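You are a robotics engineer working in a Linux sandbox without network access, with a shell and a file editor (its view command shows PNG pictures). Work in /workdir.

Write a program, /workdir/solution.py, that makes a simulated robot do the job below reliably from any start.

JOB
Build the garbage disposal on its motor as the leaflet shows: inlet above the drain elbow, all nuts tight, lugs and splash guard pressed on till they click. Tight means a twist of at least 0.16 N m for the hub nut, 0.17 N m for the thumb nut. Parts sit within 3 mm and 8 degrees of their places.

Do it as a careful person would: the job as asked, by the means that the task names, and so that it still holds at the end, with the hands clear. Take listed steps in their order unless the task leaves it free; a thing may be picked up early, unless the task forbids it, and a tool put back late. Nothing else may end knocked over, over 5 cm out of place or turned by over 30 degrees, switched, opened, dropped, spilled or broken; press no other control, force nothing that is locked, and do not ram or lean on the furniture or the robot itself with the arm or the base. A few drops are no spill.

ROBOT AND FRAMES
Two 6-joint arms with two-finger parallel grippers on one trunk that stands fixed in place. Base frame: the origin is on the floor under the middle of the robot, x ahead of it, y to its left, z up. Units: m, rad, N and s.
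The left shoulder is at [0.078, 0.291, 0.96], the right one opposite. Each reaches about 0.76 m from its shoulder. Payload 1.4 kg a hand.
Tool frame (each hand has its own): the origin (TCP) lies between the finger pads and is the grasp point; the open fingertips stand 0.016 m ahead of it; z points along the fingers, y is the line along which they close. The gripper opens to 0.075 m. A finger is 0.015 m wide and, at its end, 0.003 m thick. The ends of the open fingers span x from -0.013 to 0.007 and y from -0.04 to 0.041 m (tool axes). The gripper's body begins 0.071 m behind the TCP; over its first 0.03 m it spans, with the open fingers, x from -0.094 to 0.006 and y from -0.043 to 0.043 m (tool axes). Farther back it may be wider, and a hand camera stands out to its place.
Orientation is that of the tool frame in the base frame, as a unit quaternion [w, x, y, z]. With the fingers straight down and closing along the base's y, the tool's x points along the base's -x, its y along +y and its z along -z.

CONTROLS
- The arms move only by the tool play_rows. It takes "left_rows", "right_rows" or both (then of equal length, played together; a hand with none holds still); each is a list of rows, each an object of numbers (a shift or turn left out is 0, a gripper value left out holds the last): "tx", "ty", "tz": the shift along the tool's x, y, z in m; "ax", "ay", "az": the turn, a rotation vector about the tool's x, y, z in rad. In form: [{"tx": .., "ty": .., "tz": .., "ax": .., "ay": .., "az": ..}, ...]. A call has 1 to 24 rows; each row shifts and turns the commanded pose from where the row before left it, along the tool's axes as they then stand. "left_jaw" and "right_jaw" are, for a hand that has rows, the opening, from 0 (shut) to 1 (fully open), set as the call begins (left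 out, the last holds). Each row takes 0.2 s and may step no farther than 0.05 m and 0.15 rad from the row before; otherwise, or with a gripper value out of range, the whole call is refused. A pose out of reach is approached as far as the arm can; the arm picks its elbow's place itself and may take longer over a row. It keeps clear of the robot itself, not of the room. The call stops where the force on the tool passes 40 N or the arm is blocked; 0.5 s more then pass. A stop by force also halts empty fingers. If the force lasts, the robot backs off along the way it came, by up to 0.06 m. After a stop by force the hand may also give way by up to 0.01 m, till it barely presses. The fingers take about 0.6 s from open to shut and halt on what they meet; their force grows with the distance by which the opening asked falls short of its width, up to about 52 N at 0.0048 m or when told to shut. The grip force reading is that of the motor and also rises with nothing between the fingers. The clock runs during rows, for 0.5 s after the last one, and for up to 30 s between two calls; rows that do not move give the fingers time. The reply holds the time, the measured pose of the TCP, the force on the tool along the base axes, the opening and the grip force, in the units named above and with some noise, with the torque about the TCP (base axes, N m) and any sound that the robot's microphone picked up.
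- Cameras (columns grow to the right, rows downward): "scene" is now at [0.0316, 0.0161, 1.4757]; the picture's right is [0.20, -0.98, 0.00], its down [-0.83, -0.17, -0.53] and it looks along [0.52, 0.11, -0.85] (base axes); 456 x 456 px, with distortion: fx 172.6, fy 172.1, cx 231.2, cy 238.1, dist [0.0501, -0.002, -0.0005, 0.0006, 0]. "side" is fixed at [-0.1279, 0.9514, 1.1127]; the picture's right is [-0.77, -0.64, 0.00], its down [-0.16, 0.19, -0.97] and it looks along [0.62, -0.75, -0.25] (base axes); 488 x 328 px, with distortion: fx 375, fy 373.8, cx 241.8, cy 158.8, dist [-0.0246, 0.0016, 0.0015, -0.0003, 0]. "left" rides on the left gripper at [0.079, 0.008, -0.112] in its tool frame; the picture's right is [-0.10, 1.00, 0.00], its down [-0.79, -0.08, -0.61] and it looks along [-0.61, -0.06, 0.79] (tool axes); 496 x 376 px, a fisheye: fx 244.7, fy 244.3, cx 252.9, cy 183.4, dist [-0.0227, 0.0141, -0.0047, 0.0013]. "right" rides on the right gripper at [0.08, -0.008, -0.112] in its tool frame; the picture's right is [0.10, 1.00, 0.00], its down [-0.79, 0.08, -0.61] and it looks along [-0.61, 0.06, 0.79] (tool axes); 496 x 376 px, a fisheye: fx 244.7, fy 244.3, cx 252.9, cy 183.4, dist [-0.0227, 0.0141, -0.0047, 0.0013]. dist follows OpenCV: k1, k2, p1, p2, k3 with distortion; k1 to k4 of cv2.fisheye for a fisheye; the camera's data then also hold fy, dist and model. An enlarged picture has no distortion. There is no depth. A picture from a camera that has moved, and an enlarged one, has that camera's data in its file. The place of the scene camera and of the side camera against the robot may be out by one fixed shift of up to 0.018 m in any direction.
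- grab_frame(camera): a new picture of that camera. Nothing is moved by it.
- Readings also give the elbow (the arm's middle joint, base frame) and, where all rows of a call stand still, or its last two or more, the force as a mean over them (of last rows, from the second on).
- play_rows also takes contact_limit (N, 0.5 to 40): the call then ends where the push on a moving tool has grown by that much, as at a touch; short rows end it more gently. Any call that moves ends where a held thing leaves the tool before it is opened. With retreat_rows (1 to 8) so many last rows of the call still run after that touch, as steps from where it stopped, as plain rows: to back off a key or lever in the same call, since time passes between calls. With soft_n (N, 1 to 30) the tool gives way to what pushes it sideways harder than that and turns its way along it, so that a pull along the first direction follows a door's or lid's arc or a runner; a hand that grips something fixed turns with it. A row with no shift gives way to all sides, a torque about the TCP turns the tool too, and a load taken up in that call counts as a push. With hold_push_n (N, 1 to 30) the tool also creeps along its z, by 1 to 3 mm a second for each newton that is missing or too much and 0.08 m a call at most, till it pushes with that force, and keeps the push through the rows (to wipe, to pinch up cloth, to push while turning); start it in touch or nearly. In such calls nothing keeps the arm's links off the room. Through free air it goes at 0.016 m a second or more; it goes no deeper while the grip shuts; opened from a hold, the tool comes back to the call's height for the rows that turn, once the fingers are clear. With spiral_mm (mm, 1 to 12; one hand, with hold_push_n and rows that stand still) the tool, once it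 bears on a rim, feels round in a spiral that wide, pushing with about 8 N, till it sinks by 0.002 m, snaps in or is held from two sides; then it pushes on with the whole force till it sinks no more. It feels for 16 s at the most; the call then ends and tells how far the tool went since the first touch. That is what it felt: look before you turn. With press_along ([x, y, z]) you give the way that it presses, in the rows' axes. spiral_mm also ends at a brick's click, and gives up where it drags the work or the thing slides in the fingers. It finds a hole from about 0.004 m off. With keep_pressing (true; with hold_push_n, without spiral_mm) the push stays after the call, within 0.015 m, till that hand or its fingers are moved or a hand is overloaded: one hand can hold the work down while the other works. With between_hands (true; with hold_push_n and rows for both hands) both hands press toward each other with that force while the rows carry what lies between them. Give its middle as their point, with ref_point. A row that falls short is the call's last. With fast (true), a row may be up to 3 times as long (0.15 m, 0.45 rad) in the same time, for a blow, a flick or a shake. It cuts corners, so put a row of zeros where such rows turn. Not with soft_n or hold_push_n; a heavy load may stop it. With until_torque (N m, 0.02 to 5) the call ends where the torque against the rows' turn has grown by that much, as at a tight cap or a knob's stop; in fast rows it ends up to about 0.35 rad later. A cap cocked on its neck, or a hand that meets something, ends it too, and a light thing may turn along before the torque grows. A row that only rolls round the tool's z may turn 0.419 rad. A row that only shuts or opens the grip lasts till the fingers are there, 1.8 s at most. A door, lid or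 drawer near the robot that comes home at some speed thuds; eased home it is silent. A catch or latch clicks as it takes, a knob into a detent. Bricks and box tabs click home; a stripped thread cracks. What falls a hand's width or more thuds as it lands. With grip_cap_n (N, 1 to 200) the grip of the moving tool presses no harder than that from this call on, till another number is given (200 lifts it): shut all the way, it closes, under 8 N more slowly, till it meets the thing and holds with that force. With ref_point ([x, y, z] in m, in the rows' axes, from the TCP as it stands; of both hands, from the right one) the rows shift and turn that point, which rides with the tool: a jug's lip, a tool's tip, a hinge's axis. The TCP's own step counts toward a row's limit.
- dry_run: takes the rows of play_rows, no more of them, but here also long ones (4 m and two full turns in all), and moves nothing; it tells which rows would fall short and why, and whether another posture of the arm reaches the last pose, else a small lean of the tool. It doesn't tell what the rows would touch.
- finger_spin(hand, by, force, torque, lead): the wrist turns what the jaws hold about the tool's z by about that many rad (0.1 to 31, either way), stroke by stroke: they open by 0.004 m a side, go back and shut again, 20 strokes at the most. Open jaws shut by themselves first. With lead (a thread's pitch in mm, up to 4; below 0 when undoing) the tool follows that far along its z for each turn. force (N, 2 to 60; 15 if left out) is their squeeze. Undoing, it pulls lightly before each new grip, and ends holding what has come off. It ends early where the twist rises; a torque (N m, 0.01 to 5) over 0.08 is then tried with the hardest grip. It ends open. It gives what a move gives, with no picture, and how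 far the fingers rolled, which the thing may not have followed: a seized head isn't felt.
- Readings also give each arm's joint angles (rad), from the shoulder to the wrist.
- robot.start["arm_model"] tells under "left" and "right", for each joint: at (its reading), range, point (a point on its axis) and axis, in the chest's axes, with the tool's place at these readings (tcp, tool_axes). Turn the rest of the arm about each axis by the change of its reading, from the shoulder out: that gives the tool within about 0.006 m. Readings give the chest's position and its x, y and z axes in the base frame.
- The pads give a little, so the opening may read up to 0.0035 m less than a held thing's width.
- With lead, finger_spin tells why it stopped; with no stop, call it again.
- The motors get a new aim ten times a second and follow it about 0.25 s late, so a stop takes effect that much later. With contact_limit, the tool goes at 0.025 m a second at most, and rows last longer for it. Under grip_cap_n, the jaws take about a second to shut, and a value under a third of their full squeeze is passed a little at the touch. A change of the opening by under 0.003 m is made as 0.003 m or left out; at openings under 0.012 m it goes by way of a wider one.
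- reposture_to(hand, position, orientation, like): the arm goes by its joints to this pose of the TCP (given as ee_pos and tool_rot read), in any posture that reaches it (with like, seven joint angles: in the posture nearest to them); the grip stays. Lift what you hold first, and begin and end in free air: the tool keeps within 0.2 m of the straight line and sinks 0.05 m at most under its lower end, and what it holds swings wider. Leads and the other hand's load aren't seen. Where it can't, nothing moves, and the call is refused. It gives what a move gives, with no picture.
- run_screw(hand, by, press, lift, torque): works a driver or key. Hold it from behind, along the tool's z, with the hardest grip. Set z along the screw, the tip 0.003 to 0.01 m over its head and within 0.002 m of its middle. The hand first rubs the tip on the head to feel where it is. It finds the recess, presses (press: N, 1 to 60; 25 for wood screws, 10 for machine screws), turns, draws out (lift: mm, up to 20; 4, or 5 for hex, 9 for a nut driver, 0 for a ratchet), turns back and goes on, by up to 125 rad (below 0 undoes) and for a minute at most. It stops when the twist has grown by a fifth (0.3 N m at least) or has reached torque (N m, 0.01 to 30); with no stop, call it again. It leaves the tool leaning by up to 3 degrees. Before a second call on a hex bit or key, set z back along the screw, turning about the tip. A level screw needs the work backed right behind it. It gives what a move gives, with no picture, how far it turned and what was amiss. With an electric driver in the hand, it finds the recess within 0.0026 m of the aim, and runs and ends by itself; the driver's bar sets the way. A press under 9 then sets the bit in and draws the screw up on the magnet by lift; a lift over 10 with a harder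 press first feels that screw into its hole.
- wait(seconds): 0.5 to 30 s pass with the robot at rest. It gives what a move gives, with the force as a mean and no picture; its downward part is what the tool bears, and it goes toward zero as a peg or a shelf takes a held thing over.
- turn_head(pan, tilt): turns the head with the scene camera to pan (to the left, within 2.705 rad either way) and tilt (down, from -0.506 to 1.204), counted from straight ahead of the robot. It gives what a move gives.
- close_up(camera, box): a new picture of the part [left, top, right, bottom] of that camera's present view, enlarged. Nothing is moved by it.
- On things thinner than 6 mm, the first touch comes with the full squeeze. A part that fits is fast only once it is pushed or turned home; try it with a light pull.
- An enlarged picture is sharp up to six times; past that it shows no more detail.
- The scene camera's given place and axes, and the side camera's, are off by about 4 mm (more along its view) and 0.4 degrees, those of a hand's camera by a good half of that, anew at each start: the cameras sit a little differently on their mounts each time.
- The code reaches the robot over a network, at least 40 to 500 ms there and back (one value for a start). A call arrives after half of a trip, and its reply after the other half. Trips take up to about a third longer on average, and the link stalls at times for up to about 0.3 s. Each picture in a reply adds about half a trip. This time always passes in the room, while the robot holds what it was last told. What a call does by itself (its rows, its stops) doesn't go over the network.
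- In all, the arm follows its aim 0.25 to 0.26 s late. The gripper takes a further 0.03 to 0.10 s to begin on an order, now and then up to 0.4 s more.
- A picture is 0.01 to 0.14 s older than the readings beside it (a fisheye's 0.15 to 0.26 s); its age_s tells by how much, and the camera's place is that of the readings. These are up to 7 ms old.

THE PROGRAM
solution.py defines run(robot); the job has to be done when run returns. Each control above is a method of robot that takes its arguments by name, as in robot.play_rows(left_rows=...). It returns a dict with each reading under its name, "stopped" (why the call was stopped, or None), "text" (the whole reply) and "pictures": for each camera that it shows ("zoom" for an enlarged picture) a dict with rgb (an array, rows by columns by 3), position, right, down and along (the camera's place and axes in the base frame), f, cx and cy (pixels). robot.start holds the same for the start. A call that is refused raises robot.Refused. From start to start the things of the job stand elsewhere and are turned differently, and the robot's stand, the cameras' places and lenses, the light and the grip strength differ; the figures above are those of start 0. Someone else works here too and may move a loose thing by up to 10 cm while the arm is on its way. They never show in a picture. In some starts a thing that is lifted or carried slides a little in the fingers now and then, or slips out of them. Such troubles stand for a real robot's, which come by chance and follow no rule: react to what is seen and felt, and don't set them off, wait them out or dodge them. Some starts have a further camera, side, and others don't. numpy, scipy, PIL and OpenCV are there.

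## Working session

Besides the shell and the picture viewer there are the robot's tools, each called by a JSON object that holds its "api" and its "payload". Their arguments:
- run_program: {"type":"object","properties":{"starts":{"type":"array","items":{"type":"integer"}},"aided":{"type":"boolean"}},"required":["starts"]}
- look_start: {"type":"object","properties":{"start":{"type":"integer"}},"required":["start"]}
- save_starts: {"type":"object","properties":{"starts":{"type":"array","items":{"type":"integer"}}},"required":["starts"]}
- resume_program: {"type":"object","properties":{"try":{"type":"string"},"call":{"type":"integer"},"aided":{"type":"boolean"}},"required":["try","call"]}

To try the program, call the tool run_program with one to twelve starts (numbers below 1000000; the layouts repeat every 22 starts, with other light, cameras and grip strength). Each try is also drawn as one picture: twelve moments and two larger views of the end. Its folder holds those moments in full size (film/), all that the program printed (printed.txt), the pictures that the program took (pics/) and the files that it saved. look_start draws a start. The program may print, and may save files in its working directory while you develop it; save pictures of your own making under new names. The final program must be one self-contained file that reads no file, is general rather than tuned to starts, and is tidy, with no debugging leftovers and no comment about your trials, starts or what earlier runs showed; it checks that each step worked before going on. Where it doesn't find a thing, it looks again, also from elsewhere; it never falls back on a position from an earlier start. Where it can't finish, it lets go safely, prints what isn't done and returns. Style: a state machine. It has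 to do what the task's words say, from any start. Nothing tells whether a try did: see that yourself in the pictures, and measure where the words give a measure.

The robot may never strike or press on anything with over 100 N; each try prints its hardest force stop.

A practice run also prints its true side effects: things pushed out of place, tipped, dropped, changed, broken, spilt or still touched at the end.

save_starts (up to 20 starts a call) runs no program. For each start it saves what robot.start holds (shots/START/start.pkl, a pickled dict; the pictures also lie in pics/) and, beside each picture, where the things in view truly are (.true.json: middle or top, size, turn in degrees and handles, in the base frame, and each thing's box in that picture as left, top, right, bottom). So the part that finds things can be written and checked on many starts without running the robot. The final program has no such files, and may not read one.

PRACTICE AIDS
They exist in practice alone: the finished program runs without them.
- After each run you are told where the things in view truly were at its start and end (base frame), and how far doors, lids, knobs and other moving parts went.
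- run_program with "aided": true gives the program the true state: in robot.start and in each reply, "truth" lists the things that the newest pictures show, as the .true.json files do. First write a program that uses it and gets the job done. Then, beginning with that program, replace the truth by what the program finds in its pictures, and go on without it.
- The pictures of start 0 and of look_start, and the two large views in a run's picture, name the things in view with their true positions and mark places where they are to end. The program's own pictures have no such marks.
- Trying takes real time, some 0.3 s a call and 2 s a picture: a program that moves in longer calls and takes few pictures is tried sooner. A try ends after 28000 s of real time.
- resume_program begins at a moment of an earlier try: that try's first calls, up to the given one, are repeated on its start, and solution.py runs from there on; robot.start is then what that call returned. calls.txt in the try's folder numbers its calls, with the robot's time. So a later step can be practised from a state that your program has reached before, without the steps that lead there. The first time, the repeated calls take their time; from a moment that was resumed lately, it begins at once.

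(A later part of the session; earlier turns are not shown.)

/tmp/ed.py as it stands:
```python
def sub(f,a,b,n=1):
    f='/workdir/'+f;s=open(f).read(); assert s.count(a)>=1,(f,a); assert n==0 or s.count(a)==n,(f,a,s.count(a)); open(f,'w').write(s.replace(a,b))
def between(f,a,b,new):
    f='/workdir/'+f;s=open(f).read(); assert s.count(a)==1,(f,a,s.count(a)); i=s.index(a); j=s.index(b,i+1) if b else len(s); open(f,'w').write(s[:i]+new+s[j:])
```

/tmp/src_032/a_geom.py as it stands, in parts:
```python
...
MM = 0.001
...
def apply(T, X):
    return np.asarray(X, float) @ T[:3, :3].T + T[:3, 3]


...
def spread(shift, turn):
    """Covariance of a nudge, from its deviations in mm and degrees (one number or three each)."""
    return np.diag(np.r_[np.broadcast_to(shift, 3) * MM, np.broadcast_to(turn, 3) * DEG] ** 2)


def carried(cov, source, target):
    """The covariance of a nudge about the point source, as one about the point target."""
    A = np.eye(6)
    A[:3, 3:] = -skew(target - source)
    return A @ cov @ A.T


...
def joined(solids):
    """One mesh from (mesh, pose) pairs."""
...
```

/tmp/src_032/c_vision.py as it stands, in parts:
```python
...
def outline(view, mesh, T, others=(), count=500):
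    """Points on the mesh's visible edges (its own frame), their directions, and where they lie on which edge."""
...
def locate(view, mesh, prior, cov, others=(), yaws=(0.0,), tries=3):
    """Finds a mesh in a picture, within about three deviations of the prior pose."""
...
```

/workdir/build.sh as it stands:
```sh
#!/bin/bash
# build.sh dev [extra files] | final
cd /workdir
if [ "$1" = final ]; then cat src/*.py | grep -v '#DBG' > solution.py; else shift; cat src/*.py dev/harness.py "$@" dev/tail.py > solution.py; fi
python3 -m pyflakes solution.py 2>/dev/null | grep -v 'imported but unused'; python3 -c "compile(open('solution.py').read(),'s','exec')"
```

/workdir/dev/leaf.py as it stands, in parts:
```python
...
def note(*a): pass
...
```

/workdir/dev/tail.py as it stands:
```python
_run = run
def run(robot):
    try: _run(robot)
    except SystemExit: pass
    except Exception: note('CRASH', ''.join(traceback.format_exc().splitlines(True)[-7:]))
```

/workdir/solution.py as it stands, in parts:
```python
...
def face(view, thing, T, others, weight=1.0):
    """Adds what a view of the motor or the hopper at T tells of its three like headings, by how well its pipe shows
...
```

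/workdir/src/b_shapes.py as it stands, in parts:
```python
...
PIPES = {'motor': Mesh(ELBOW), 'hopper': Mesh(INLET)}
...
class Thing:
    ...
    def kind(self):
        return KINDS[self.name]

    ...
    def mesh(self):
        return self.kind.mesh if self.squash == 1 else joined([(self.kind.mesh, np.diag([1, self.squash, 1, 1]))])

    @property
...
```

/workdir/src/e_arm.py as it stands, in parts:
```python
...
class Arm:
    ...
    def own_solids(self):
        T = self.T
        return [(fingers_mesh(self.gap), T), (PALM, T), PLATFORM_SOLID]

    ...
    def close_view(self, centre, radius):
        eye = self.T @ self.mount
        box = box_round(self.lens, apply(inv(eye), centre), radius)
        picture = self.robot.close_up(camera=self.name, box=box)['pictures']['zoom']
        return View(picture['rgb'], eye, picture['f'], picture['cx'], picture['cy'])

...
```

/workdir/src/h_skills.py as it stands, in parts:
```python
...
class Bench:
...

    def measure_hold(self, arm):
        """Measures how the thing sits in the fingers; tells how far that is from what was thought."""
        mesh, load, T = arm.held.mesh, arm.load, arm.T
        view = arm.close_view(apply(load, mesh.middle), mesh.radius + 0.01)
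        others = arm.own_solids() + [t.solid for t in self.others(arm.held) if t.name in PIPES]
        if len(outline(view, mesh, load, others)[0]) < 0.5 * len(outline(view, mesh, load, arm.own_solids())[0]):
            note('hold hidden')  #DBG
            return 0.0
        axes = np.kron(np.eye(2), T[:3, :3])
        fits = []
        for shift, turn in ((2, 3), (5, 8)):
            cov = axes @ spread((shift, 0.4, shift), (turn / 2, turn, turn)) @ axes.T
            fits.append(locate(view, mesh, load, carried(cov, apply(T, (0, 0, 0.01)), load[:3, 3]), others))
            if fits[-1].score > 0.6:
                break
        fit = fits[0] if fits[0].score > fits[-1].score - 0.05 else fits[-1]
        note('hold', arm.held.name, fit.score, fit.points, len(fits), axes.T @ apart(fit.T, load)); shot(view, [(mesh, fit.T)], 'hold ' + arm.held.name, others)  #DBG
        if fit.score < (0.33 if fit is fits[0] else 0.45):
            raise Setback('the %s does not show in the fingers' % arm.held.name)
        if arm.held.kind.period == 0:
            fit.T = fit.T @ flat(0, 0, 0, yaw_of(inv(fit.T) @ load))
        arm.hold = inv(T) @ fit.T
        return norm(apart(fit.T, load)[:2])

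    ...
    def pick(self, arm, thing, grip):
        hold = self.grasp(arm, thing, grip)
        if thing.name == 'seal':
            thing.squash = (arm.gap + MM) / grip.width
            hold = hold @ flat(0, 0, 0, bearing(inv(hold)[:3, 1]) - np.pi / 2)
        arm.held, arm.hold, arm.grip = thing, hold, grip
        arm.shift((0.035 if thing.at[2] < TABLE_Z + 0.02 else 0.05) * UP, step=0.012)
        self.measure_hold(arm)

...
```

```bash
cd /workdir && cat src/e_arm.py && sed -n 200,287p src/c_vision.py
```

```text
# ---------------------------------------------------------------- one arm with its hand and camera

FULL_GAP = 0.075
ROW_KEYS = ('tx', 'ty', 'tz', 'ax', 'ay', 'az')
QUIVER = np.array([0.007, 0.011, -0.008, 0.008, -0.010, 0.010])
STIFFNESS = np.array([80, 80, 80, 10, 10, 10])
MOST_GIVE = 0.097


class Setback(Exception):
    """A step did not work out; the job goes on by looking and trying again. The thing, if any, may lie elsewhere."""

    def __init__(self, text, thing=None):
        super().__init__(text)
        self.thing = thing


class Arm:
    """Poses are true ones, as far as the calibration knows them. Moves are relative to where the hand has got to."""

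    def __init__(self, robot, name):
        self.robot, self.name, self.side = robot, name, SIDES[name]
        self.base = arm_base(self.side)
        self.held = self.hold = self.grip = None
        self.clicked = self.trusted = False
        self.take(robot.start)
        self.restart()
        self.model = Calibration(self.side, self.read)
        self.lens = robot.start['pictures'][name]
        self.mount = inv(self.read) @ camera_pose(self.lens)

    def take(self, reply):
        w, x, y, z = reply[self.name + '_tool_rot']
        self.read = pose(reply[self.name + '_ee_pos'], Rotation.from_quat([x, y, z, w]).as_matrix())
        self.angles = solve_arm(self.read, self.side)[0]
        self.gap = reply[self.name + '_finger_gap']
        self.force, self.twist = np.array(reply[self.name + '_force']), reply[self.name + '_ft_torque'][2]
        self.clicked |= any(sound in str(reply.get('heard')) for sound in ('snap', 'click'))
        if reply.get('heard'): note('HEARD', reply['heard'])  #DBG
        return reply

    def restart(self):
        """Takes the commanded pose to be the measured one."""
        self.aim, self.lead = self.read, np.zeros(6)

    @property
    def T(self):
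        return self.model.true_pose(self.angles)

    @property
    def load(self):
        """The pose of the held thing."""
        return self.T @ self.hold

    def spare(self, T):
        return self.model.angles(T)[1]

    # ---- moving

    def follow(self, postures, step=0.025, gap=None, before=0, after=0, learn=0.0, **options):
        """Leads the hand through a list of joint angles, with still rows before and after. In free air, the share
        learn of what it then falls short by is added to all later commands. False if a torque ended it."""
        turn = 0.44 if options.get('fast') else 0.145
        aims = [self.aim] * before
        for a in postures:
            start = aims[-1] if aims else self.aim
            d = apart(within_reach(nudge(chain(a, self.side)[2], self.lead), self.side), start)
            n = int(np.ceil(max(norm(d[:3]) / step, norm(d[3:]) / turn, 1e-6)))
            aims += [nudge(start, d * k / n) for k in range(1, n + 1)]
        aims += aims[-1:] * after
        if gap is not None:
            options[self.name + '_jaw'] = float(np.clip(gap / FULL_GAP, 0, 1))
        for first in range(0, len(aims), 24):
            rows = []
            for aim in aims[first:first + 24]:
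                D, self.aim = inv(self.aim) @ aim, aim
                rows.append(dict(zip(ROW_KEYS, map(float, np.r_[D[:3, 3], rot_log(D[:3, :3])]))))
            try:
                stopped = self.take(self.robot.play_rows(**{self.name + '_rows': rows}, **options))['stopped']
            except self.robot.Refused as refusal:
                stopped = 'was refused a move: %s' % refusal
            if stopped:
                self.restart()
                if 'torque grew' in stopped:
                    return False
                lost = self.held if 'left the tool' in stopped else None
                if lost:
                    lost.T, lost.squash, self.held = self.load, 1.0, None
                raise Setback('the %s arm %s' % (self.name, stopped), lost)
        if learn:
            self.lead = self.lead + learn * apart(chain(postures[-1], self.side)[2], self.read)
        return True

    def move(self, *poses, **options):
        """Goes in straight lines through the poses."""
        return self.follow([self.model.angles(T)[0] for T in poses], **options)

    def shift(self, d, **options):
        return self.move(shifted(self.T, d), **options)

    def settle(self, T, learn=0.6, **options):
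        """Goes to T and quivers there, less and less, so that the joints' friction does not hold it off."""
        a = self.model.angles(T)[0]
        return self.follow([a + k * QUIVER for k in (1, -0.8, 0.6, -0.4, 0.2, 0)], 0.02, learn=learn, **options)

    def arrive(self, T, tries=4, **options):
        """Settles at T, and does so again while the hand is still off it. False if something holds the hand up."""
        before = np.full(3, np.inf)
        for _ in range(tries):
            self.settle(T, 0.8, **options)
            note('   arrive', apart(self.T, T))  #DBG
            miss = apart(self.T, T)[:3]
            if norm(miss) < 2.5 * MM:
                break
            if miss[2] > 4 * MM and norm(miss - before) < 0.4 * norm(miss):
                return False
            before = miss
        return True

    def jiggle(self, start, end, step=2.5 * MM, **options):
        """Goes slowly from one pose to another, with a slight quiver."""
        n = 1 + int(norm(end[:3, 3] - start[:3, 3]) / step)
        return self.follow([self.model.angles(blend(start, end, k / n))[0] + (k < n) * 0.5 * (-1) ** k * QUIVER
                            for k in range(1, n + 1)], **options)

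    def pushing(self, T, force):
        """The angles to ask for, so that the soft joints hold the hand at T while its tips push with the force."""
        a = self.model.angles(T)[0]
        points, axes, hand = chain(a, self.side)
        return a + np.cross(axes, apply(hand, (0, 0, 0.012)) - points) @ force / STIFFNESS

    def give(self, T, force, now=True):
        """How far the command for such a push lies from the hand. Past MOST_GIVE the arm counts as blocked."""
        return norm(apart(self.model.true_pose(self.pushing(T, force)), self.T if now else T)[:3])

    def jaws(self, gap, force=200.0):
        rows = 1 + int(abs(gap - self.gap) / 0.03) + (4 if force < 200 else 1 if gap == 0 else 0)
        return self.follow([], gap=gap, before=rows, grip_cap_n=force)

    # ---- seeing

    def own_solids(self):
        T = self.T
        return [(fingers_mesh(self.gap), T), (PALM, T), PLATFORM_SOLID]

    def bulk(self):
        """The whole arm, roughly, as it hides things from the scene camera."""
        T = self.T
        joints = [*apply(self.model.base, chain(self.angles, self.side)[0][1:5]), apply(T, (-0.044, 0, -0.1))]
        return [*map(rod, joints, joints[1:], (0.06, 0.07, 0.05, 0.05))] + self.own_solids() + [(HAND_CAMERA, T)]

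    def wide_view(self):
        picture = self.robot.grab_frame(camera=self.name)['pictures'][self.name]
        rgb, f, cx, cy = straightened(picture)
        return View(rgb, self.T @ self.mount, f, cx, cy)

    def close_view(self, centre, radius):
        eye = self.T @ self.mount
        box = box_round(self.lens, apply(inv(eye), centre), radius)
        picture = self.robot.close_up(camera=self.name, box=box)['pictures']['zoom']
        return View(picture['rgb'], eye, picture['f'], picture['cx'], picture['cy'])

    def find_fingers(self):
        """Measures how the camera sits against the open fingers."""
        T = self.T
        view = self.close_view(apply(T, (0, 0, -0.02)), 0.075)
        fit = locate(view, fingers_mesh(self.gap), T, carried(spread(2.5, 0.2), view.T[:3, 3], T[:3, 3]), [(PALM, T)])
        note('fingers', self.name, fit.score, apart(inv(fit.T) @ view.T, self.mount))  #DBG
        if fit.score > 0.45:
            self.mount = inv(fit.T) @ view.T
        return fit.score > 0.45

    def find_self(self, things):
        """Improves the calibration by a view of things whose places are known."""
        view, T = self.wide_view(), self.T
        hand = pose(T[:3, 3])
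        solids = [(t.kind.mesh, inv(hand) @ t.T) for t in things
                  if t is not self.held and view.inside(view.project(t.at), -30)]
        if len(solids) < 2:
            return False
        scene = joined(solids)
        scene.middle, scene.radius = apply(view.T, (0, 0, 0.25)) - T[:3, 3], 0.15
        doubt = self.model.doubt(self.angles)
        unsure = doubt[3:, 3:].trace() > (2.5 * DEG) ** 2
        others = self.own_solids() + ([(self.held.mesh, self.load)] if self.held else [])
        fit = locate(view, scene, hand, 2 * doubt, others, np.array([0, -3, 3, -6, 6]) * DEG if unsure else (0,))
        fit = refine(view, scene, fit.T, hand, spread(20, 5), others, (3, 1.5))
        note('self', self.name, fit.score, fit.points, apart(hand @ inv(fit.T) @ T, T))  #DBG
        if fit.score < 0.5 or fit.points < 120:
            return False
        self.model.learn(self.angles, hand @ inv(fit.T) @ T, 3 * fit.cov)
        return True
            layer = (strength * np.cos(angle - k * np.pi / 8) ** 12).astype(np.float32)
            layer = cv2.dilate(layer, np.ones((shrink | 1, shrink | 1), np.uint8))
            layer = cv2.resize(layer[:size[1] * shrink, :size[0] * shrink], size, interpolation=cv2.INTER_AREA)
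            layers.append(layer - 0.7 * cv2.blur(layer, (13, 13)))
        view.cache[key] = np.array(layers)
    return view.cache[key]


def sweep(view, mesh, T, others, reach, shrink, best=2):
    """Slides the mesh's outline over the picture; gives the best (score, pixel shift) pairs."""
    X, along = outline(view, mesh, T, others, 160)[:2]
    if len(X) < 20:
        return []
    uv, normal = edge_normals(view, T, X, along)
    n = int(np.ceil(reach / shrink)) + 1
    layers = np.pad(edge_map(view, shrink), ((0, 0), (n, n + 1), (n, n + 1)))
    windows = np.lib.stride_tricks.sliding_window_view(layers, (2 * n + 1, 2 * n + 1), axis=(1, 2))
    k = np.round(np.arctan2(normal[:, 1], normal[:, 0]) * 8 / np.pi).astype(int) % 8
    u, v = ((uv + 0.5) // shrink).astype(int).T
    score = windows[k, v, u].mean(0)
    peaks = np.argwhere(score >= cv2.dilate(score, np.ones((5, 5), np.uint8)))
    peaks = peaks[np.argsort(-score[tuple(peaks.T)])[:best]]
    return [(score[tuple(p)], (p[::-1] - n) * float(shrink)) for p in peaks]


class Fit:
    """A mesh's pose T, its covariance, and the share of its outline that the picture bears out."""

    def __init__(self, T, cov, score, points):
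        self.T, self.cov, self.score, self.points = T, cov, score, points


def refine(view, mesh, T, prior, cov, others=(), widths=(6, 3, 1.5)):
    """Draws the mesh's edges onto those of the picture, held loosely to a prior pose."""
    stiff = np.linalg.inv(cov)
    for width in widths:
        X, along = outline(view, mesh, T, others, 250 if width > 2 else 500)[:2]
        if len(X) < 20:
            return Fit(T, cov, 0.0, 0)
        uv, normal = edge_normals(view, T, X, along)
        J = edge_jacobian(view, T, X, normal)
        evidence, place = edge_evidence(view, uv, normal, 3.5 * width, 1.5 if width > 4 else 1.0)
        away = apart(T, prior)
        d = np.zeros(6)
        for w in width * np.array([1, 1, 0.8, 0.8, 0.65, 0.65, 0.55, 0.55]):
            target, trust = match(evidence, place, J @ d, w)
            weight = trust * min(1.0, 60 / len(X)) / (0.5 * w) ** 2
            H = J.T @ (weight[:, None] * J) + stiff
            d = np.linalg.solve(H, J.T @ (weight * target) - stiff @ away)
        T = nudge(T, d)
    near = evidence * np.exp(-0.5 * ((place - (J @ d)[:, None]) / 1.2) ** 2)
    return Fit(T, np.linalg.inv(H), near.max(1).mean(), len(X))


def locate(view, mesh, prior, cov, others=(), yaws=(0.0,), tries=3):
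    """Finds a mesh in a picture, within about three deviations of the prior pose."""
    middle = apply(prior, mesh.middle)
    scale = view.scale_at(middle)
    ray = middle - view.T[:3, 3]
    ray /= norm(ray)
    lever = np.c_[np.eye(3), -skew(middle - prior[:3, 3])]
    P = apply(inv(view.T), middle)
    A = np.c_[np.eye(2), -P[:2] / P[2]] * scale @ view.T[:3, :3].T @ lever
    S = A @ cov @ A.T
    gain = cov @ A.T @ np.linalg.inv(S + np.eye(2))
    reach = min(3 * np.sqrt(np.linalg.eigvalsh(S)[1]) + 4, 260)
    shrink = int(np.clip(max(mesh.radius * scale / 45, reach / 45), 2, 5))
    rest = cov - gain @ A @ cov
    depth = ray @ lever @ rest @ lever.T @ ray
    depth_step = 1.5 * shrink / (mesh.radius * scale) * P[2]
    steps = min(int(2.5 * np.sqrt(depth) / depth_step + 0.3), 3)
    found = []
    for yaw in yaws:
        start = prior @ flat(0, 0, 0, yaw)
        for k in range(-steps, steps + 1):
            push = rest @ lever.T @ ray / (depth + 1e-14) * k * depth_step
            for score, shift in sweep(view, mesh, nudge(start, push), others, reach, shrink):
                cost = 0.002 * shift @ np.linalg.solve(S + 9 * np.eye(2), shift)
                found.append((score - cost, start, push + gain @ shift))
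    found.sort(key=lambda c: -c[0])
    best = Fit(prior, cov, 0.0, 0)
    for score, start, d in found[:tries]:
        if score < 0.6 * found[0][0]:
            break
        fit = refine(view, mesh, nudge(start, d), start, cov, others, (2.0 * shrink, 1.0 * shrink, 1.5))
        if fit.score > best.score:
            best = fit
    return best
```

```bash
cd /workdir && python3 - <<'P'
exec(open('/tmp/ed.py').read())
sub('src/b_shapes.py',"""        return self.kind.mesh if self.squash == 1 else joined([(self.kind.mesh, np.diag([1, self.squash, 1, 1]))])
""","""        scale = np.diag([1 + (1 - self.squash) / 3, self.squash, 1, 1])
        return self.kind.mesh if self.squash == 1 else joined([(self.kind.mesh, scale)])
""")
between('src/h_skills.py',"    def measure_hold(self, arm):","        fit = fits[0] if","""    def measure_hold(self, arm):
        \"\"\"Measures how the thing sits in the fingers; tells how far that is from what was thought.\"\"\"
        mesh, load, T = arm.held.mesh, arm.load, arm.T
        view = arm.close_view(apply(load, mesh.middle), mesh.radius + 0.01)
        others = arm.own_solids() + [t.solid for t in self.others(arm.held) if t.name in PIPES]
        if len(outline(view, mesh, load, others)[0]) < 0.5 * len(outline(view, mesh, load, arm.own_solids())[0]):
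            note('hold hidden')  #DBG
            return 0.0
        axes = np.kron(np.eye(2), T[:3, :3])
        covs = [carried(axes @ spread((shift, 0.4, shift), (turn / 2, turn, turn)) @ axes.T,
                        apply(T, (0, 0, 0.01)), load[:3, 3]) for shift, turn in ((2, 3), (5, 8))]
        if arm.held.name == 'seal':
            scores = {}
            for arm.held.squash in np.unique(np.minimum((arm.gap + np.arange(0.4, 3, 0.4) * MM) / arm.grip.width, 1)):
                scores[arm.held.squash] = locate(view, arm.held.mesh, load, covs[1], others).score
            arm.held.squash = max(scores, key=scores.get)
            mesh = arm.held.mesh
        fits = []
        for cov in covs:
            fits.append(locate(view, mesh, load, cov, others))
            if fits[-1].score > 0.6:
                break
""")
sub('src/h_skills.py',"""            thing.squash = (arm.gap + MM) / grip.width
""","")
sub('src/h_skills.py',"note('hold', arm.held.name, fit.score,","note('hold', arm.held.name, arm.held.squash, fit.score,")
P
cat dev/fake.py | head -150
```

```text
# dry run of solution.py against a crude kinematic stand-in: checks the planning over the layouts
import runpy,pickle,json,os,sys,glob,time
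os.environ['OMP_NUM_THREADS']=os.environ['OPENBLAS_NUM_THREADS']='1'
import numpy as np
def one(s):
    os.makedirs(f'/tmp/fk/{s}',exist_ok=True);os.chdir(f'/tmp/fk/{s}')
    G=runpy.run_path('/workdir/solution.py');G=G['run'].__globals__;G['CFG'].clear();G['CFG']['fake']=1
    st=pickle.load(open(f'/workdir/shots/{s}/start.pkl','rb'));th={}
    for f in sorted(glob.glob(f'/workdir/shots/{s}/pics/*.true.json')):
        for t in json.load(open(f))['things']: th[(t['name'],tuple(t['centre']))]=t
    Rot=G['Rotation'];Thing=G['Thing'];S={'w':0,'job':None}
    class R:
        class Refused(Exception): pass
        def __init__(s): s.start=st;s.r=dict(st);s.r['stopped']=None
        def play_rows(s,**k):
            for h in('left','right'):
                if h+'_rows' not in k: continue
                w,x,y,z=s.r[h+'_tool_rot'];M=Rot.from_quat([x,y,z,w]).as_matrix();p=np.array(s.r[h+'_ee_pos'])
                assert 1<=len(k[h+'_rows'])<=24
                for row in k[h+'_rows']:
                    t=np.array([row.get(c,0) for c in('tx','ty','tz')]);a=np.array([row.get(c,0) for c in('ax','ay','az')])
                    assert np.linalg.norm(t)<=.05*(3 if k.get('fast') else 1) and (np.linalg.norm(a)<=.15*(3 if k.get('fast') else 1)),row
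                    p=p+M@t;M=M@Rot.from_rotvec(a).as_matrix();s.r['t']+=.2
                q=Rot.from_matrix(M).as_quat();s.r[h+'_tool_rot']=[q[3],*q[:3]];s.r[h+'_ee_pos']=list(p)
                if h+'_jaw' in k: s.r[h+'_finger_gap']=k[h+'_jaw']*.075 or S['w']
                j=S['job'];s.r[h+'_ft_torque']=[0,0,.5 if j and j.seat and j.seat.turned>37 else 0];s.r['heard']='snap' if k.get(h+'_jaw') is None and S.get('push') else None
            s.r['t']+=.7;return dict(s.r)
        def grab_frame(s,camera): s.r['t']+=.4;return dict(text='',pictures={camera:st['pictures'][camera]})
        def close_up(s,camera,box): s.r['t']+=.4;return dict(text='',pictures={'zoom':st['pictures'][camera]})
    G['locate']=G['refine']=lambda v,m,T,*a,**k:G['Fit'](T,G['spread'](.3,.1),.8,300)
    B=G['Bench'];_g=B.grasp;_p=G['Workshop'].push
    def grasp(b,arm,thing,grip): S['w']=grip.width-.001;return _g(b,arm,thing,grip)
    def push(b,arm,T): arm.clicked=b.seat.name!='lug' or arm.give(T,-26*G['UP'],False)<.097 or not arm.held;G['note']('most','%s%.0f'%(b.seat.name[0]+'h'*bool(arm.held),20*.097/arm.give(T,-20*G['UP'],False)))
    _sp=G['Workshop'].see_part
    def see_part(b,arm,part): return G['flat'](0,0,0,G['yaw_of'](_sp(b,arm,part)))
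    G['Workshop'].see_part=see_part
    def survey(b):
        S['job']=b;b.stow(*b.arms)
        if b.hull is None:
            for t in th.values():
                k=G['tkind'](t)
                if k in G['COUNTS']: b.things.append(Thing(k,G['tpose'](t)))
            L=json.load(open('/workdir/dev/leaf.json')).get(str(s))
            if L: b.things.append(Thing('leaflet',G['flat'](*L)))
            for n in b.missing():
                print(s,'not in truth:',n);b.outline_table();t=Thing(n,np.eye(4));t.T=G['flat'](*G['free_spots'](t,b.things,b.hull,b.arms)[0]);b.things.append(t)
            S['first']=[Thing(t.name,t.T) for t in b.things]
        b.outline_table()
    B.grasp,B.survey,G['Workshop'].push=grasp,survey,push
    G['print']=lambda *a,**k: print(*a,**k) if k else None
    t0=time.time();G['run'](R())
    L=open('log.txt').read().splitlines();g=lambda k:[l.split(' ',2)[2] for l in L if l.split(' ')[2:3]==[k] ]
    out=f"{s}: t={G['CLOCK']['t']:.0f} cpu={time.time()-t0:.0f} "+' | '.join([x for x in g('tow') if 'None' not in x or '[]' not in x][-1:]+['aside %d'%sum('== move_aside' in l for l in L),'pulls %d'%sum('== pull' in l for l in L),'wr '+' '.join(x.split()[1][0]+x.split()[-1] for x in g('wrench')),' '.join(x[5:] for x in g('most')),'lift '+' '.join(l.split()[4] for l in [l for l in L if ' leg ' in l][:1]),'rev %d'%sum('== revisit' in l for l in L)]+list(dict.fromkeys([x[5:] for x in g('plan') if 'True' not in x or float(x.split()[-2])>4.5]+g('SETBACK')))+[x[:20] for x in g('END')]).replace(' 740.0','').replace(' l0.0','').replace('.0 ',' ')
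    if any('CRASH' in l for l in L): out+='\n'+'\n'.join(L[-8:])
    j=S['job'];pickle.dump(([(t.name,t.T) for t in S['first']],[(t.name,t.T) for t in j.things],j.hull),open('first.pkl','wb'))
    if j.seat:
        for t in j.named(j.seat.name):
            if t.loose:
                P=j.planner(t);goals=G['turns'](G['raised'](j.place,j.seat.rest),j.seat.period)
                out+='\n     '+t.name+' '+' '.join('%s take %.1f r%.3f place %.1f r%.3f;'%(a.name,min(P.taking(a,t.T,g) for g in t.kind.grips),np.hypot(*(t.at-a.base)[:2]),min(P.rate(a,T@g.T,g.width+.006,j.seat.entry+.015-j.seat.rest,.008) for g in t.kind.grips for T in goals),np.hypot(*(j.place[:3,3]-a.base)[:2])) for a in j.arms)
    return out
if __name__=='__main__':
    import multiprocessing as mp
    ss=range(22) if sys.argv[1]=='all' else [int(x) for x in sys.argv[1].split(',')]
    with mp.Pool(2,maxtasksperchild=1) as P:
        for o in P.imap(one,ss): print(o,flush=True)
```

```bash
cd /workdir && ./build.sh dev && timeout 570 python3 dev/fake.py all
```

```text
0: t=1159 cpu=34 tow left 126 (560 64 y-5) (392.4 52.9 y6) [] | aside 8 | pulls 1 | wr r3.14 l3.5 l3.5 r3 | lh16 l33 lh30 s27 | lift 15 | rev 0 | hopper 10.8 left 50 2.5 False | hopper None left 50 3.2 False | hopper None left 30 2.6 False | hopper None left 30 2.9 False | SETBACK the hopper is not as handy as it seemed | END []
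1: t=1027 cpu=27 tow left 126 (545 100 y30) (388.4 39.2 y19) [] | aside 2 | pulls 1 | wr l3.14 l3.5 r3.5 r2.6 | lh30 lh26 s26 | lift 15 | rev 0 | END []
2: t=1004 cpu=35 tow left 126 (495 350 y30) (472.4 344.3 y21) [] | aside 3 | pulls 2 | wr l3.14 l3.2 l3.5 l1.8 | lh30 lh38 s28 | lift 15 | rev 0 | lug 5.33 left 8 5.3 True | lug None left 44 10.4 False | hopper 12.7 left 50 2.7 False | hopper None left 50 3.3 False | SETBACK the motor is not as handy as it seemed | SETBACK the hopper is not as handy as it seemed | END []
3: t=1072 cpu=33 tow left 126 (609.7 75.2 y-100) (415.2 38.6 y-112) [] | aside 2 | pulls 3 | wr l3.14 l3.4 r3.5 r2.6 | lh26 l25 lh27 s22 | lift 15 | rev 0 | lug 6.31 left 15 6.3 True | hopper None None | SETBACK the hopper is not as handy as it seemed | END []
4: t=1045 cpu=27 tow left 126 (588.8 71 y-94) (346.9 148 y-148) [] | aside 2 | pulls 1 | wr l3.14 l3.5 l3.5 l3.5 | lh41 lh20 l48 s48 | lift 15 | rev 0 | END []
5: t=1069 cpu=26 tow left 126 (631.3 210.5 y13) (403.4 113.3 y26) [] | aside 3 | pulls 1 | wr l3.14 l3.5 r3.5 r1 | lh21 l34 lh31 s29 | lift 15 | rev 0 | hopper 4.79 left 30 4.8 True | hopper None left 38 2.4 False | END []
6: t=1100 cpu=36 tow left 141 (660 179.2 y176) (440.1 317 y-144) [] | aside 5 | pulls 2 | wr l3.14 l3.5 l2.4 l3.5 | lh43 lh33 s33 | lift 15 | rev 0 | lug 5.32 left 8 5.3 True | hopper None None | hopper 14.9 left 44 2.6 False | mounting ring None right 30 4.2 False | splash guard None right 15 3.4 False | END []
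7: t=1168 cpu=36 tow right 126 (545 150 y-90) (402 -18.8 y-65) [] | aside 4 | pulls 1 | wr r3.14 l3.5 r3.5 r0.7 | lh34 lh17 l25 s24 | lift 15 | rev 1 | lug 6.86 right 30 6.9 True | hopper None left 38 2.9 False | END []
8: t=1068 cpu=29 tow right 126 (585.7 85.5 y47) (387.6 -63.3 y34) [] | aside 4 | pulls 1 | wr r3.14 l3.5 r3.5 r3.2 | lh20 l40 lh22 l32 s32 | lift 15 | rev 0 | lug 5.03 left -12 5 True | hopper None left 38 2.8 False | hopper 10.7 left 38 2.6 False | SETBACK the hopper is not as handy as it seemed | END []
9: t=1001 cpu=32 tow left 126 (595.9 253.7 y-51) (481.1 286.6 y-10) [] | aside 3 | pulls 2 | wr l3.14 l2.2 l3.5 l2.8 | lh30 lh25 l37 s27 | lift 15 | rev 0 | lug 5.4 left 8 5.4 True | mounting ring 6.81 right 15 4.1 False | SETBACK the motor is not as handy as it seemed | END []
10: t=1040 cpu=27 tow left 126 (535 97 y30) (383.2 88.6 y-3) [] | aside 3 | pulls 1 | wr l3.14 l3.5 r3.4 r3 | lh33 lh36 s33 | lift 15 | rev 0 | END []
11: t=1092 cpu=57 tow left 141 (416 332.7 y-6) (442.7 248.3 y-13) [] | aside 4 | pulls 2 | wr l3.14 l1.6 l3.5 l2.4 | lh26 l27 lh20 l36 s27 | lift 15 | rev 0 | lug 5.63 left 15 5.6 True | lug 4.86 left 30 4.9 True | hopper 12.2 left 50 2.5 False | mounting ring None right 22 4.2 False | END []
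12: t=1077 cpu=28 tow left 126 (557.5 206.1 y-22) (442.2 345.8 y-58) [] | aside 4 | pulls 1 | wr l3.14 l1.2 l3.5 l3.5 | lh30 lh40 s29 | lift 15 | rev 0 | lug 5.39 left 8 5.4 True | hopper None left 30 2.4 False | mounting ring None right 15 4.3 False | splash guard None right 15 3.4 False | END []
13: t=1135 cpu=34 tow left 141 (627.8 93.1 y-70) (385.2 119.6 y-137) [] | aside 6 | pulls 1 | wr l3.14 r3.5 l3.5 l3.5 | lh36 lh37 s36 | lift 15 | rev 0 | END []
14: t=951 cpu=22 tow left 126 (451.6 287 y-88) (450.9 307 y-88) [] | aside 0 | pulls 1 | wr l3.14 l1.2 l3.5 l3.5 | lh30 lh40 s28 | lift 15 | rev 0 | lug 5.36 left 8 5.4 True | END []
15: t=894 cpu=24 aside 0 | pulls 0 | wr l3.14 l3.5 l3.5 l3.5 | lh25 l38 lh15 l48 s39 | lift  | rev 0 | lug 6.44 left 22 6.4 True | lug 6.71 left 44 6.7 True | END []
16: t=1071 cpu=33 tow right 126 (571.4 30 y28) (383.9 -33.4 y16) [] | aside 4 | pulls 1 | wr r3.14 l3.5 r3.5 r3.4 | lh36 lh23 l32 s27 | lift 15 | rev 0 | lug 8 left 50 8 True | END []
17: t=1047 cpu=25 aside 2 | pulls 1 | wr r3.14 r0.8 r3.5 r2.2 | lh29 lh25 l26 s26 | lift 1 | rev 1 | lug 5.99 right 15 6 True | gasket None left 50 7.4 False | hopper None None | stopper None right -12 3 False | END []
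18: t=1006 cpu=30 tow right 126 (491 -149 y30) (455.6 -165.4 y26) [] | aside 3 | pulls 2 | wr r3.14 r3 r3.5 r2.4 | lh25 l38 lh14 l31 s29 | lift 15 | rev 0 | lug 10.1 right 44 10.1 True | hopper 12.7 left 22 2 False | hopper None left 22 2.4 False | SETBACK the motor is not as handy as it seemed | SETBACK the hopper is not as handy as it seemed | END []
19: t=1119 cpu=30 tow left 126 (588.4 90 y-92) (417 89.8 y-127) [] | aside 4 | pulls 3 | wr l3.14 l3.5 l3.5 r2 | lh18 l33 lh32 s29 | lift 15 | rev 0 | hopper None None | SETBACK the hopper is not as handy as it seemed | END []
20: t=1181 cpu=32 tow right 126 (557.6 83 y32) (412.6 20.1 y21) [] | aside 6 | pulls 1 | wr l3.14 l3.5 r3.5 r1.2 | lh31 lh31 s28 | lift 15 | rev 0 | lug 10.2 left 50 8.3 False | lug 10.1 left 44 8.6 False | hopper None left 30 2.3 False | thumb nut 6.13 left 15 2.3 False | SETBACK the hopper is not as handy as it seemed | END []
21: t=1037 cpu=38 aside 3 | pulls 0 | wr r3.14 r1 r3.5 r3 | lh30 lh30 s27 | lift  | rev 1 | lug 8.62 right 8 8.6 True | gasket None left 38 7 False | hopper None right 50 6.6 False | hopper 15.4 right 50 6.3 False | SETBACK the hopper is not as handy as it seemed | END []
```

```bash
cd /workdir && python3 - <<'P'
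exec(open('/tmp/ed.py').read())
sub('dev/fake.py',"    B=G['Bench'];","    def face(v,t,T,o): t.headings=t.headings+[40,0,0];return T\n    G['face']=face\n    B=G['Bench'];")
P
cat dev/cfg.json; tail -5 solution.py
```

```text
{"keep":1}
_run = run
def run(robot):
    try: _run(robot)
    except SystemExit: pass
    except Exception: note('CRASH', ''.join(traceback.format_exc().splitlines(True)[-7:]))
```

{"api": "run_program", "payload": {"starts": [46,42,43,50], "aided": true}}

```text
start 46: the program ran to its end; ended at 1349 s after 723 calls; force stops 0; side effects: none; picture: runs/042_start46/film.png
truly, at the start (base frame, m): disposal motor middle [0.495, 0.339, 0.823], turned -90.0 degrees; shaft seal middle [0.626, 0.532, 0.745], turned -152.0 degrees; turntable middle [0.556, 0.114, 0.748], turned 5.0 degrees; grind ring middle [0.345, 0.55, 0.756], turned -90.0 degrees; chamber gasket middle [0.359, 0.725, 0.744], turned 160.0 degrees; disposal hopper middle [0.608, 0.697, 0.782], turned 94.0 degrees; mounting ring middle [0.55, -0.084, 0.748], turned 12.0 degrees; disposal stopper middle [0.43, 0.134, 0.755], turned 160.0 degrees; swivel lug middle [0.326, 0.446, 0.745], turned -147.0 degrees; swivel lug middle [0.616, 0.283, 0.745], turned 159.0 degrees; hub nut middle [0.356, 0.269, 0.746], turned 67.0 degrees; thumb nut middle [0.302, 0.217, 0.754], turned 19.0 degrees; thumb nut middle [0.336, 0.172, 0.754], turned 91.0 degrees; thumb nut middle [0.364, 0.216, 0.754], turned 7.0 degrees; splash guard middle [0.389, -0.062, 0.75], turned 122.0 degrees
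truly, at the end (base frame, m): disposal motor middle [0.477, 0.343, 0.823], turned -103.0 degrees; shaft seal middle [0.48, 0.354, 0.871], turned -160.0 degrees; turntable middle [0.479, 0.354, 0.884], turned 1.0 degrees; grind ring middle [0.48, 0.355, 0.882], turned -117.0 degrees; chamber gasket middle [0.479, 0.356, 0.884], turned 127.0 degrees; disposal hopper middle [0.483, 0.366, 0.931], turned -103.0 degrees; mounting ring middle [0.484, 0.356, 0.959], turned 107.0 degrees; disposal stopper middle [0.481, 0.355, 0.977], turned -167.0 degrees; swivel lug middle [0.446, 0.354, 0.886], turned -179.0 degrees; hub nut middle [0.48, 0.354, 0.898], turned 68.0 degrees; thumb nut middle [0.39, 0.327, 0.909], turned 22.0 degrees; thumb nut middle [0.548, 0.29, 0.909], turned 144.0 degrees; thumb nut middle [0.501, 0.446, 0.909], turned -5.0 degrees; splash guard middle [0.48, 0.355, 0.969], turned -173.0 degrees
  return _methods._mean(a, axis=axis, dtype=dtype,
  ret = ret.dtype.type(ret / rcount)
  ret = _var(a, axis=axis, dtype=dtype, out=out, ddof=ddof,
  arrmean = um.true_divide(arrmean, div, out=arrmean,
  ret = ret.dtype.type(ret / rcount)
Setback: the hopper is not where it was.
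The disposal is built.

start 42: the program ran to its end; ended at 1466 s after 814 calls; force stops 0; side effects: none; picture: runs/042_start42/film.png
truly, at the start (base frame, m): disposal motor middle [0.558, 0.072, 0.823], turned -88.0 degrees; shaft seal middle [0.365, 0.164, 0.745], turned 34.0 degrees; turntable middle [0.606, -0.117, 0.748], turned -90.0 degrees; grind ring middle [0.4, 0.31, 0.756], turned -98.0 degrees; chamber gasket middle [0.389, 0.543, 0.744], turned -130.0 degrees; disposal hopper middle [0.618, 0.407, 0.782], turned -73.0 degrees; mounting ring middle [0.615, -0.282, 0.748], turned -14.0 degrees; disposal stopper middle [0.387, -0.146, 0.755], turned -75.0 degrees; swivel lug middle [0.665, 0.227, 0.745], turned 133.0 degrees; swivel lug middle [0.308, 0.115, 0.745], turned -86.0 degrees; hub nut middle [0.501, -0.106, 0.746], turned 57.0 degrees; thumb nut middle [0.416, 0.094, 0.754], turned 137.0 degrees; thumb nut middle [0.364, -0.314, 0.754], turned 123.0 degrees; thumb nut middle [0.332, 0.024, 0.754], turned -150.0 degrees; splash guard middle [0.462, -0.396, 0.75], turned -70.0 degrees
truly, at the end (base frame, m): disposal motor middle [0.412, 0.017, 0.823], turned -97.0 degrees; shaft seal middle [0.413, 0.028, 0.871], turned -64.0 degrees; turntable middle [0.414, 0.028, 0.884], turned -126.0 degrees; grind ring middle [0.414, 0.029, 0.882], turned -119.0 degrees; chamber gasket middle [0.413, 0.028, 0.884], turned 154.0 degrees; disposal hopper middle [0.414, 0.04, 0.931], turned -97.0 degrees; mounting ring middle [0.414, 0.027, 0.959], turned -8.0 degrees; disposal stopper middle [0.412, 0.028, 0.977], turned -99.0 degrees; swivel lug middle [0.394, 0.002, 0.886], turned -125.0 degrees; swivel lug middle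 [0.433, 0.055, 0.886], turned -128.0 degrees; thumb nut middle [0.327, -0.008, 0.909], turned -133.0 degrees; thumb nut middle [0.488, -0.029, 0.909], turned 150.0 degrees; thumb nut middle [0.425, 0.121, 0.909], turned -149.0 degrees; splash guard middle [0.413, 0.029, 0.969], turned -14.0 degrees
The disposal is built.

start 43: the program ran to its end; ended at 1389 s after 801 calls; force stops 0; side effects: none; picture: runs/042_start43/film.png
truly, at the start (base frame, m): disposal motor middle [0.484, -0.287, 0.823], turned -135.0 degrees; shaft seal middle [0.296, -0.144, 0.745], turned 42.0 degrees; turntable middle [0.407, -0.469, 0.748], turned -135.0 degrees; grind ring middle [0.517, -0.009, 0.756], turned -133.0 degrees; chamber gasket middle [0.671, 0.12, 0.744], turned 49.0 degrees; disposal hopper middle [0.748, -0.207, 0.782], turned -147.0 degrees; mounting ring middle [0.267, -0.612, 0.748], turned 145.0 degrees; disposal stopper middle [0.235, -0.345, 0.755], turned 57.0 degrees; swivel lug middle [0.286, -0.276, 0.745], turned -8.0 degrees; swivel lug middle [0.33, -0.357, 0.745], turned 127.0 degrees; hub nut middle [0.249, -0.211, 0.746], turned 104.0 degrees; thumb nut middle [0.577, -0.125, 0.754], turned -150.0 degrees; thumb nut middle [0.418, -0.112, 0.754], turned -114.0 degrees; thumb nut middle [0.353, -0.195, 0.754], turned 45.0 degrees; splash guard middle [0.138, -0.521, 0.75], turned 63.0 degrees
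truly, at the end (base frame, m): disposal motor middle [0.484, -0.287, 0.823], turned -135.0 degrees; shaft seal middle [0.492, -0.279, 0.871], turned -6.0 degrees; turntable middle [0.492, -0.279, 0.884], turned -167.0 degrees; grind ring middle [0.492, -0.279, 0.882], turned -145.0 degrees; chamber gasket middle [0.492, -0.279, 0.884], turned -20.0 degrees; disposal hopper middle [0.5, -0.271, 0.931], turned -135.0 degrees; mounting ring middle [0.492, -0.276, 0.959], turned -164.0 degrees; disposal stopper middle [0.493, -0.279, 0.977], turned 147.0 degrees; swivel lug middle [0.46, -0.287, 0.886], turned 12.0 degrees; swivel lug middle [0.524, -0.272, 0.886], turned -165.0 degrees; hub nut middle [0.492, -0.279, 0.898], turned 161.0 degrees; thumb nut middle [0.558, -0.213, 0.909], turned 115.0 degrees; thumb nut middle [0.516, -0.37, 0.909], turned -138.0 degrees; thumb nut middle [0.401, -0.254, 0.909], turned -33.0 degrees; splash guard middle [0.492, -0.279, 0.969], turned 81.0 degrees
Setback: the right arm stopped in row 5 (right hand): the held thing left the tool; the commanded pose is now the measured one.
The disposal is built.

start 50: the program ran to its end; ended at 1287 s after 791 calls; force stops 0; side effects: none; picture: runs/042_start50/film.png
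truly, at the start (base frame, m): disposal motor middle [0.649, 0.18, 0.823], turned 176.0 degrees; shaft seal middle [0.486, 0.163, 0.745], turned -84.0 degrees; turntable middle [0.608, -0.051, 0.748], turned 81.0 degrees; grind ring middle [0.475, 0.399, 0.756], turned 175.0 degrees; chamber gasket middle [0.476, 0.59, 0.744], turned 40.0 degrees; disposal hopper middle [0.79, 0.478, 0.782], turned -11.0 degrees; mounting ring middle [0.657, -0.343, 0.748], turned -155.0 degrees; disposal stopper middle [0.461, -0.073, 0.755], turned -102.0 degrees; swivel lug middle [0.435, 0.112, 0.745], turned 7.0 degrees; swivel lug middle [0.387, 0.33, 0.745], turned 89.0 degrees; hub nut middle [0.373, -0.245, 0.746], turned -138.0 degrees; thumb nut middle [0.385, 0.121, 0.754], turned -166.0 degrees; thumb nut middle [0.4, -0.173, 0.754], turned -88.0 degrees; thumb nut middle [0.382, 0.039, 0.754], turned 98.0 degrees; splash guard middle [0.49, -0.284, 0.75], turned 83.0 degrees
truly, at the end (base frame, m): disposal motor middle [0.441, 0.313, 0.823], turned -137.0 degrees; shaft seal middle [0.449, 0.321, 0.871], turned -30.0 degrees; turntable middle [0.448, 0.321, 0.884], turned 158.0 degrees; grind ring middle [0.448, 0.321, 0.882], turned 156.0 degrees; chamber gasket middle [0.448, 0.321, 0.884], turned 0.0 degrees; disposal hopper middle [0.457, 0.329, 0.931], turned -137.0 degrees; mounting ring middle [0.448, 0.319, 0.959], turned -46.0 degrees; disposal stopper middle [0.45, 0.322, 0.977], turned -61.0 degrees; swivel lug middle [0.418, 0.333, 0.886], turned -20.0 degrees; swivel lug middle [0.479, 0.309, 0.886], turned -22.0 degrees; hub nut middle [0.449, 0.321, 0.898], turned -49.0 degrees; thumb nut middle [0.518, 0.385, 0.909], turned 136.0 degrees; thumb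 nut middle [0.359, 0.349, 0.909], turned -47.0 degrees; thumb nut middle [0.469, 0.229, 0.909], turned 131.0 degrees; splash guard middle [0.449, 0.321, 0.969], turned 138.0 degrees
Setback: the lug is not where it was.
The disposal is built.
```

```bash
cd /workdir; cat sb.sh lg.sh; for r in 46 43 50; do ./sb.sh 042_start$r 14 3; done
```

```text
#!/bin/bash
# sb.sh RUN [before] : context of setbacks
cd /workdir; grep -v -e ' cand ' -e ' face ' -e ' comb ' -e 'still there' runs/$1/log.txt | grep -B${2:-6} -m${3:-9} SETBACK | cut -c1-140
#!/bin/bash
cd /workdir; d=${D:-$(ls -d runs/* | tail -1)}; grep -v -e ' self ' -e ' travel ' -e ' fingers ' $d/log.txt
332 584 miss [0.2 -0.9 1.8 | 0.2 -0.2 0.0]
334 586 assembly 0.747 290 [-0.4 -0.6 0.5 | -0.1 -0.1 -0.5]
334 586 miss [0.4 -0.1 1.8 | 0.1 -0.3 0.0]
335 586 hold gasket 1 0.684 706 1 [-0.0 0.0 0.2 | 0.1 -0.0 0.8]
336 589   sink to 12 [0.3 -0.2 14.0 | 0.1 -0.2 0.0] [-2.9 1.0 0.1]
338 592 == inspect gasket real 1289 cpu 70
339 592 assembly 0.707 362 [-0.8 0.7 0.9 | -0.1 -0.0 0.0]
339 592 part gasket 0.728 496 [-1.0 1.0 -0.1 | 0.7 -1.1 0.7]
339 592 == choose gasket real 1291 cpu 71
339 592 == plan hopper real 1291 cpu 71
339 592 plan hopper None left 50 3.4 False
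339 592 == move_aside hopper real 1292 cpu 72
340 598 travel left 19 (579.3 733.0 864.6 y49 l130.0) [0.4 -0.2 -7.5 | -0.4 0.8 0.2]
342 598 sight hopper 0.148 453 [-4.5 7.7 6.5 | 0.4 -0.4 -1.1]
342 598 SETBACK the hopper is not where it was
742 1310 part splash guard 0.842 606 [-0.2 -1.0 0.3 | 0.3 -0.5 0.4]
742 1310 == choose splash guard real 3538 cpu 115
742 1310 == plan stopper real 3538 cpu 115
742 1310 plan stopper 0.576 right 22 0.6 True
742 1310 == fetch stopper real 3538 cpu 115
743 1314 travel right 15 (232.3 -336.2 812.5 y-90 l158.0) [-3.0 2.2 -2.3 | -0.5 0.5 -0.2]
744 1314 self right 0.791 546 [-0.3 1.1 -1.6 | -0.1 -0.9 0.3]
745 1314 sight stopper 0.885 745 [0.2 -1.5 1.2 | -0.3 -0.5 -1.4]
746 1317    arrive [1.9 -2.7 1.0 | 0.0 -0.3 0.0]
747 1319    arrive [-0.1 0.5 0.6 | 0.1 0.2 -0.1]
748 1321 at grasp [-1.0 0.6 -1.6 | 0.1 0.1 -0.0]
749 1323 gap 0.0205 [-0.7 0.3 -1.6 | -0.0 0.1 -0.0]
751 1324 hold stopper 1 0.753 657 1 [0.3 -0.0 -0.1 | 0.5 0.2 0.4]
752 1327 STOPPED stopped in row 5 (right hand): the held thing left the tool; the commanded pose is now the measured one
752 1327 SETBACK the right arm stopped in row 5 (right hand): the held thing left the tool; the commanded pose is now the measured one
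54 75 self left 0.679 316 [-0.7 0.8 -3.7 | 0.6 0.2 -0.0]
55 75 hold grind ring 1 0.859 683 1 [-0.1 0.1 -0.1 | -0.1 -0.1 0.1]
56 77    arrive [-3.9 1.4 -5.7 | 0.4 0.9 -0.2]
57 79    arrive [-1.8 0.6 -4.7 | 0.3 0.6 -0.0]
58 81    arrive [-0.7 1.5 -2.3 | -0.0 0.2 0.1]
59 82    arrive [-0.2 0.3 0.1 | 0.1 0.2 -0.0]
63 88 sight grind ring 0.881 751 [-1.8 -0.3 2.7 | -0.1 0.0 -0.9]
63 88 == choose seal real 174 cpu 26
63 88 == make_room seal real 174 cpu 26
63 88 tow left 141 (658.7 185.7 740.0 y177 l0.0) (436.7 320.1 740.0 y-143 l0.0) ['lug']
63 88 == move_aside seal real 175 cpu 28
64 93 travel left 13 (380.9 335.5 793.3 y-4 l165.0) [-6.6 3.1 -11.9 | 0.5 1.8 -0.1]
65 93 self left 0.664 175 [-7.7 2.6 5.3 | 0.4 0.2 0.5]
66 93 sight lug 0.0306 506 [-6.9 -0.9 -5.2 | 0.1 0.3 -0.8]
66 93 SETBACK the lug is not where it was
```

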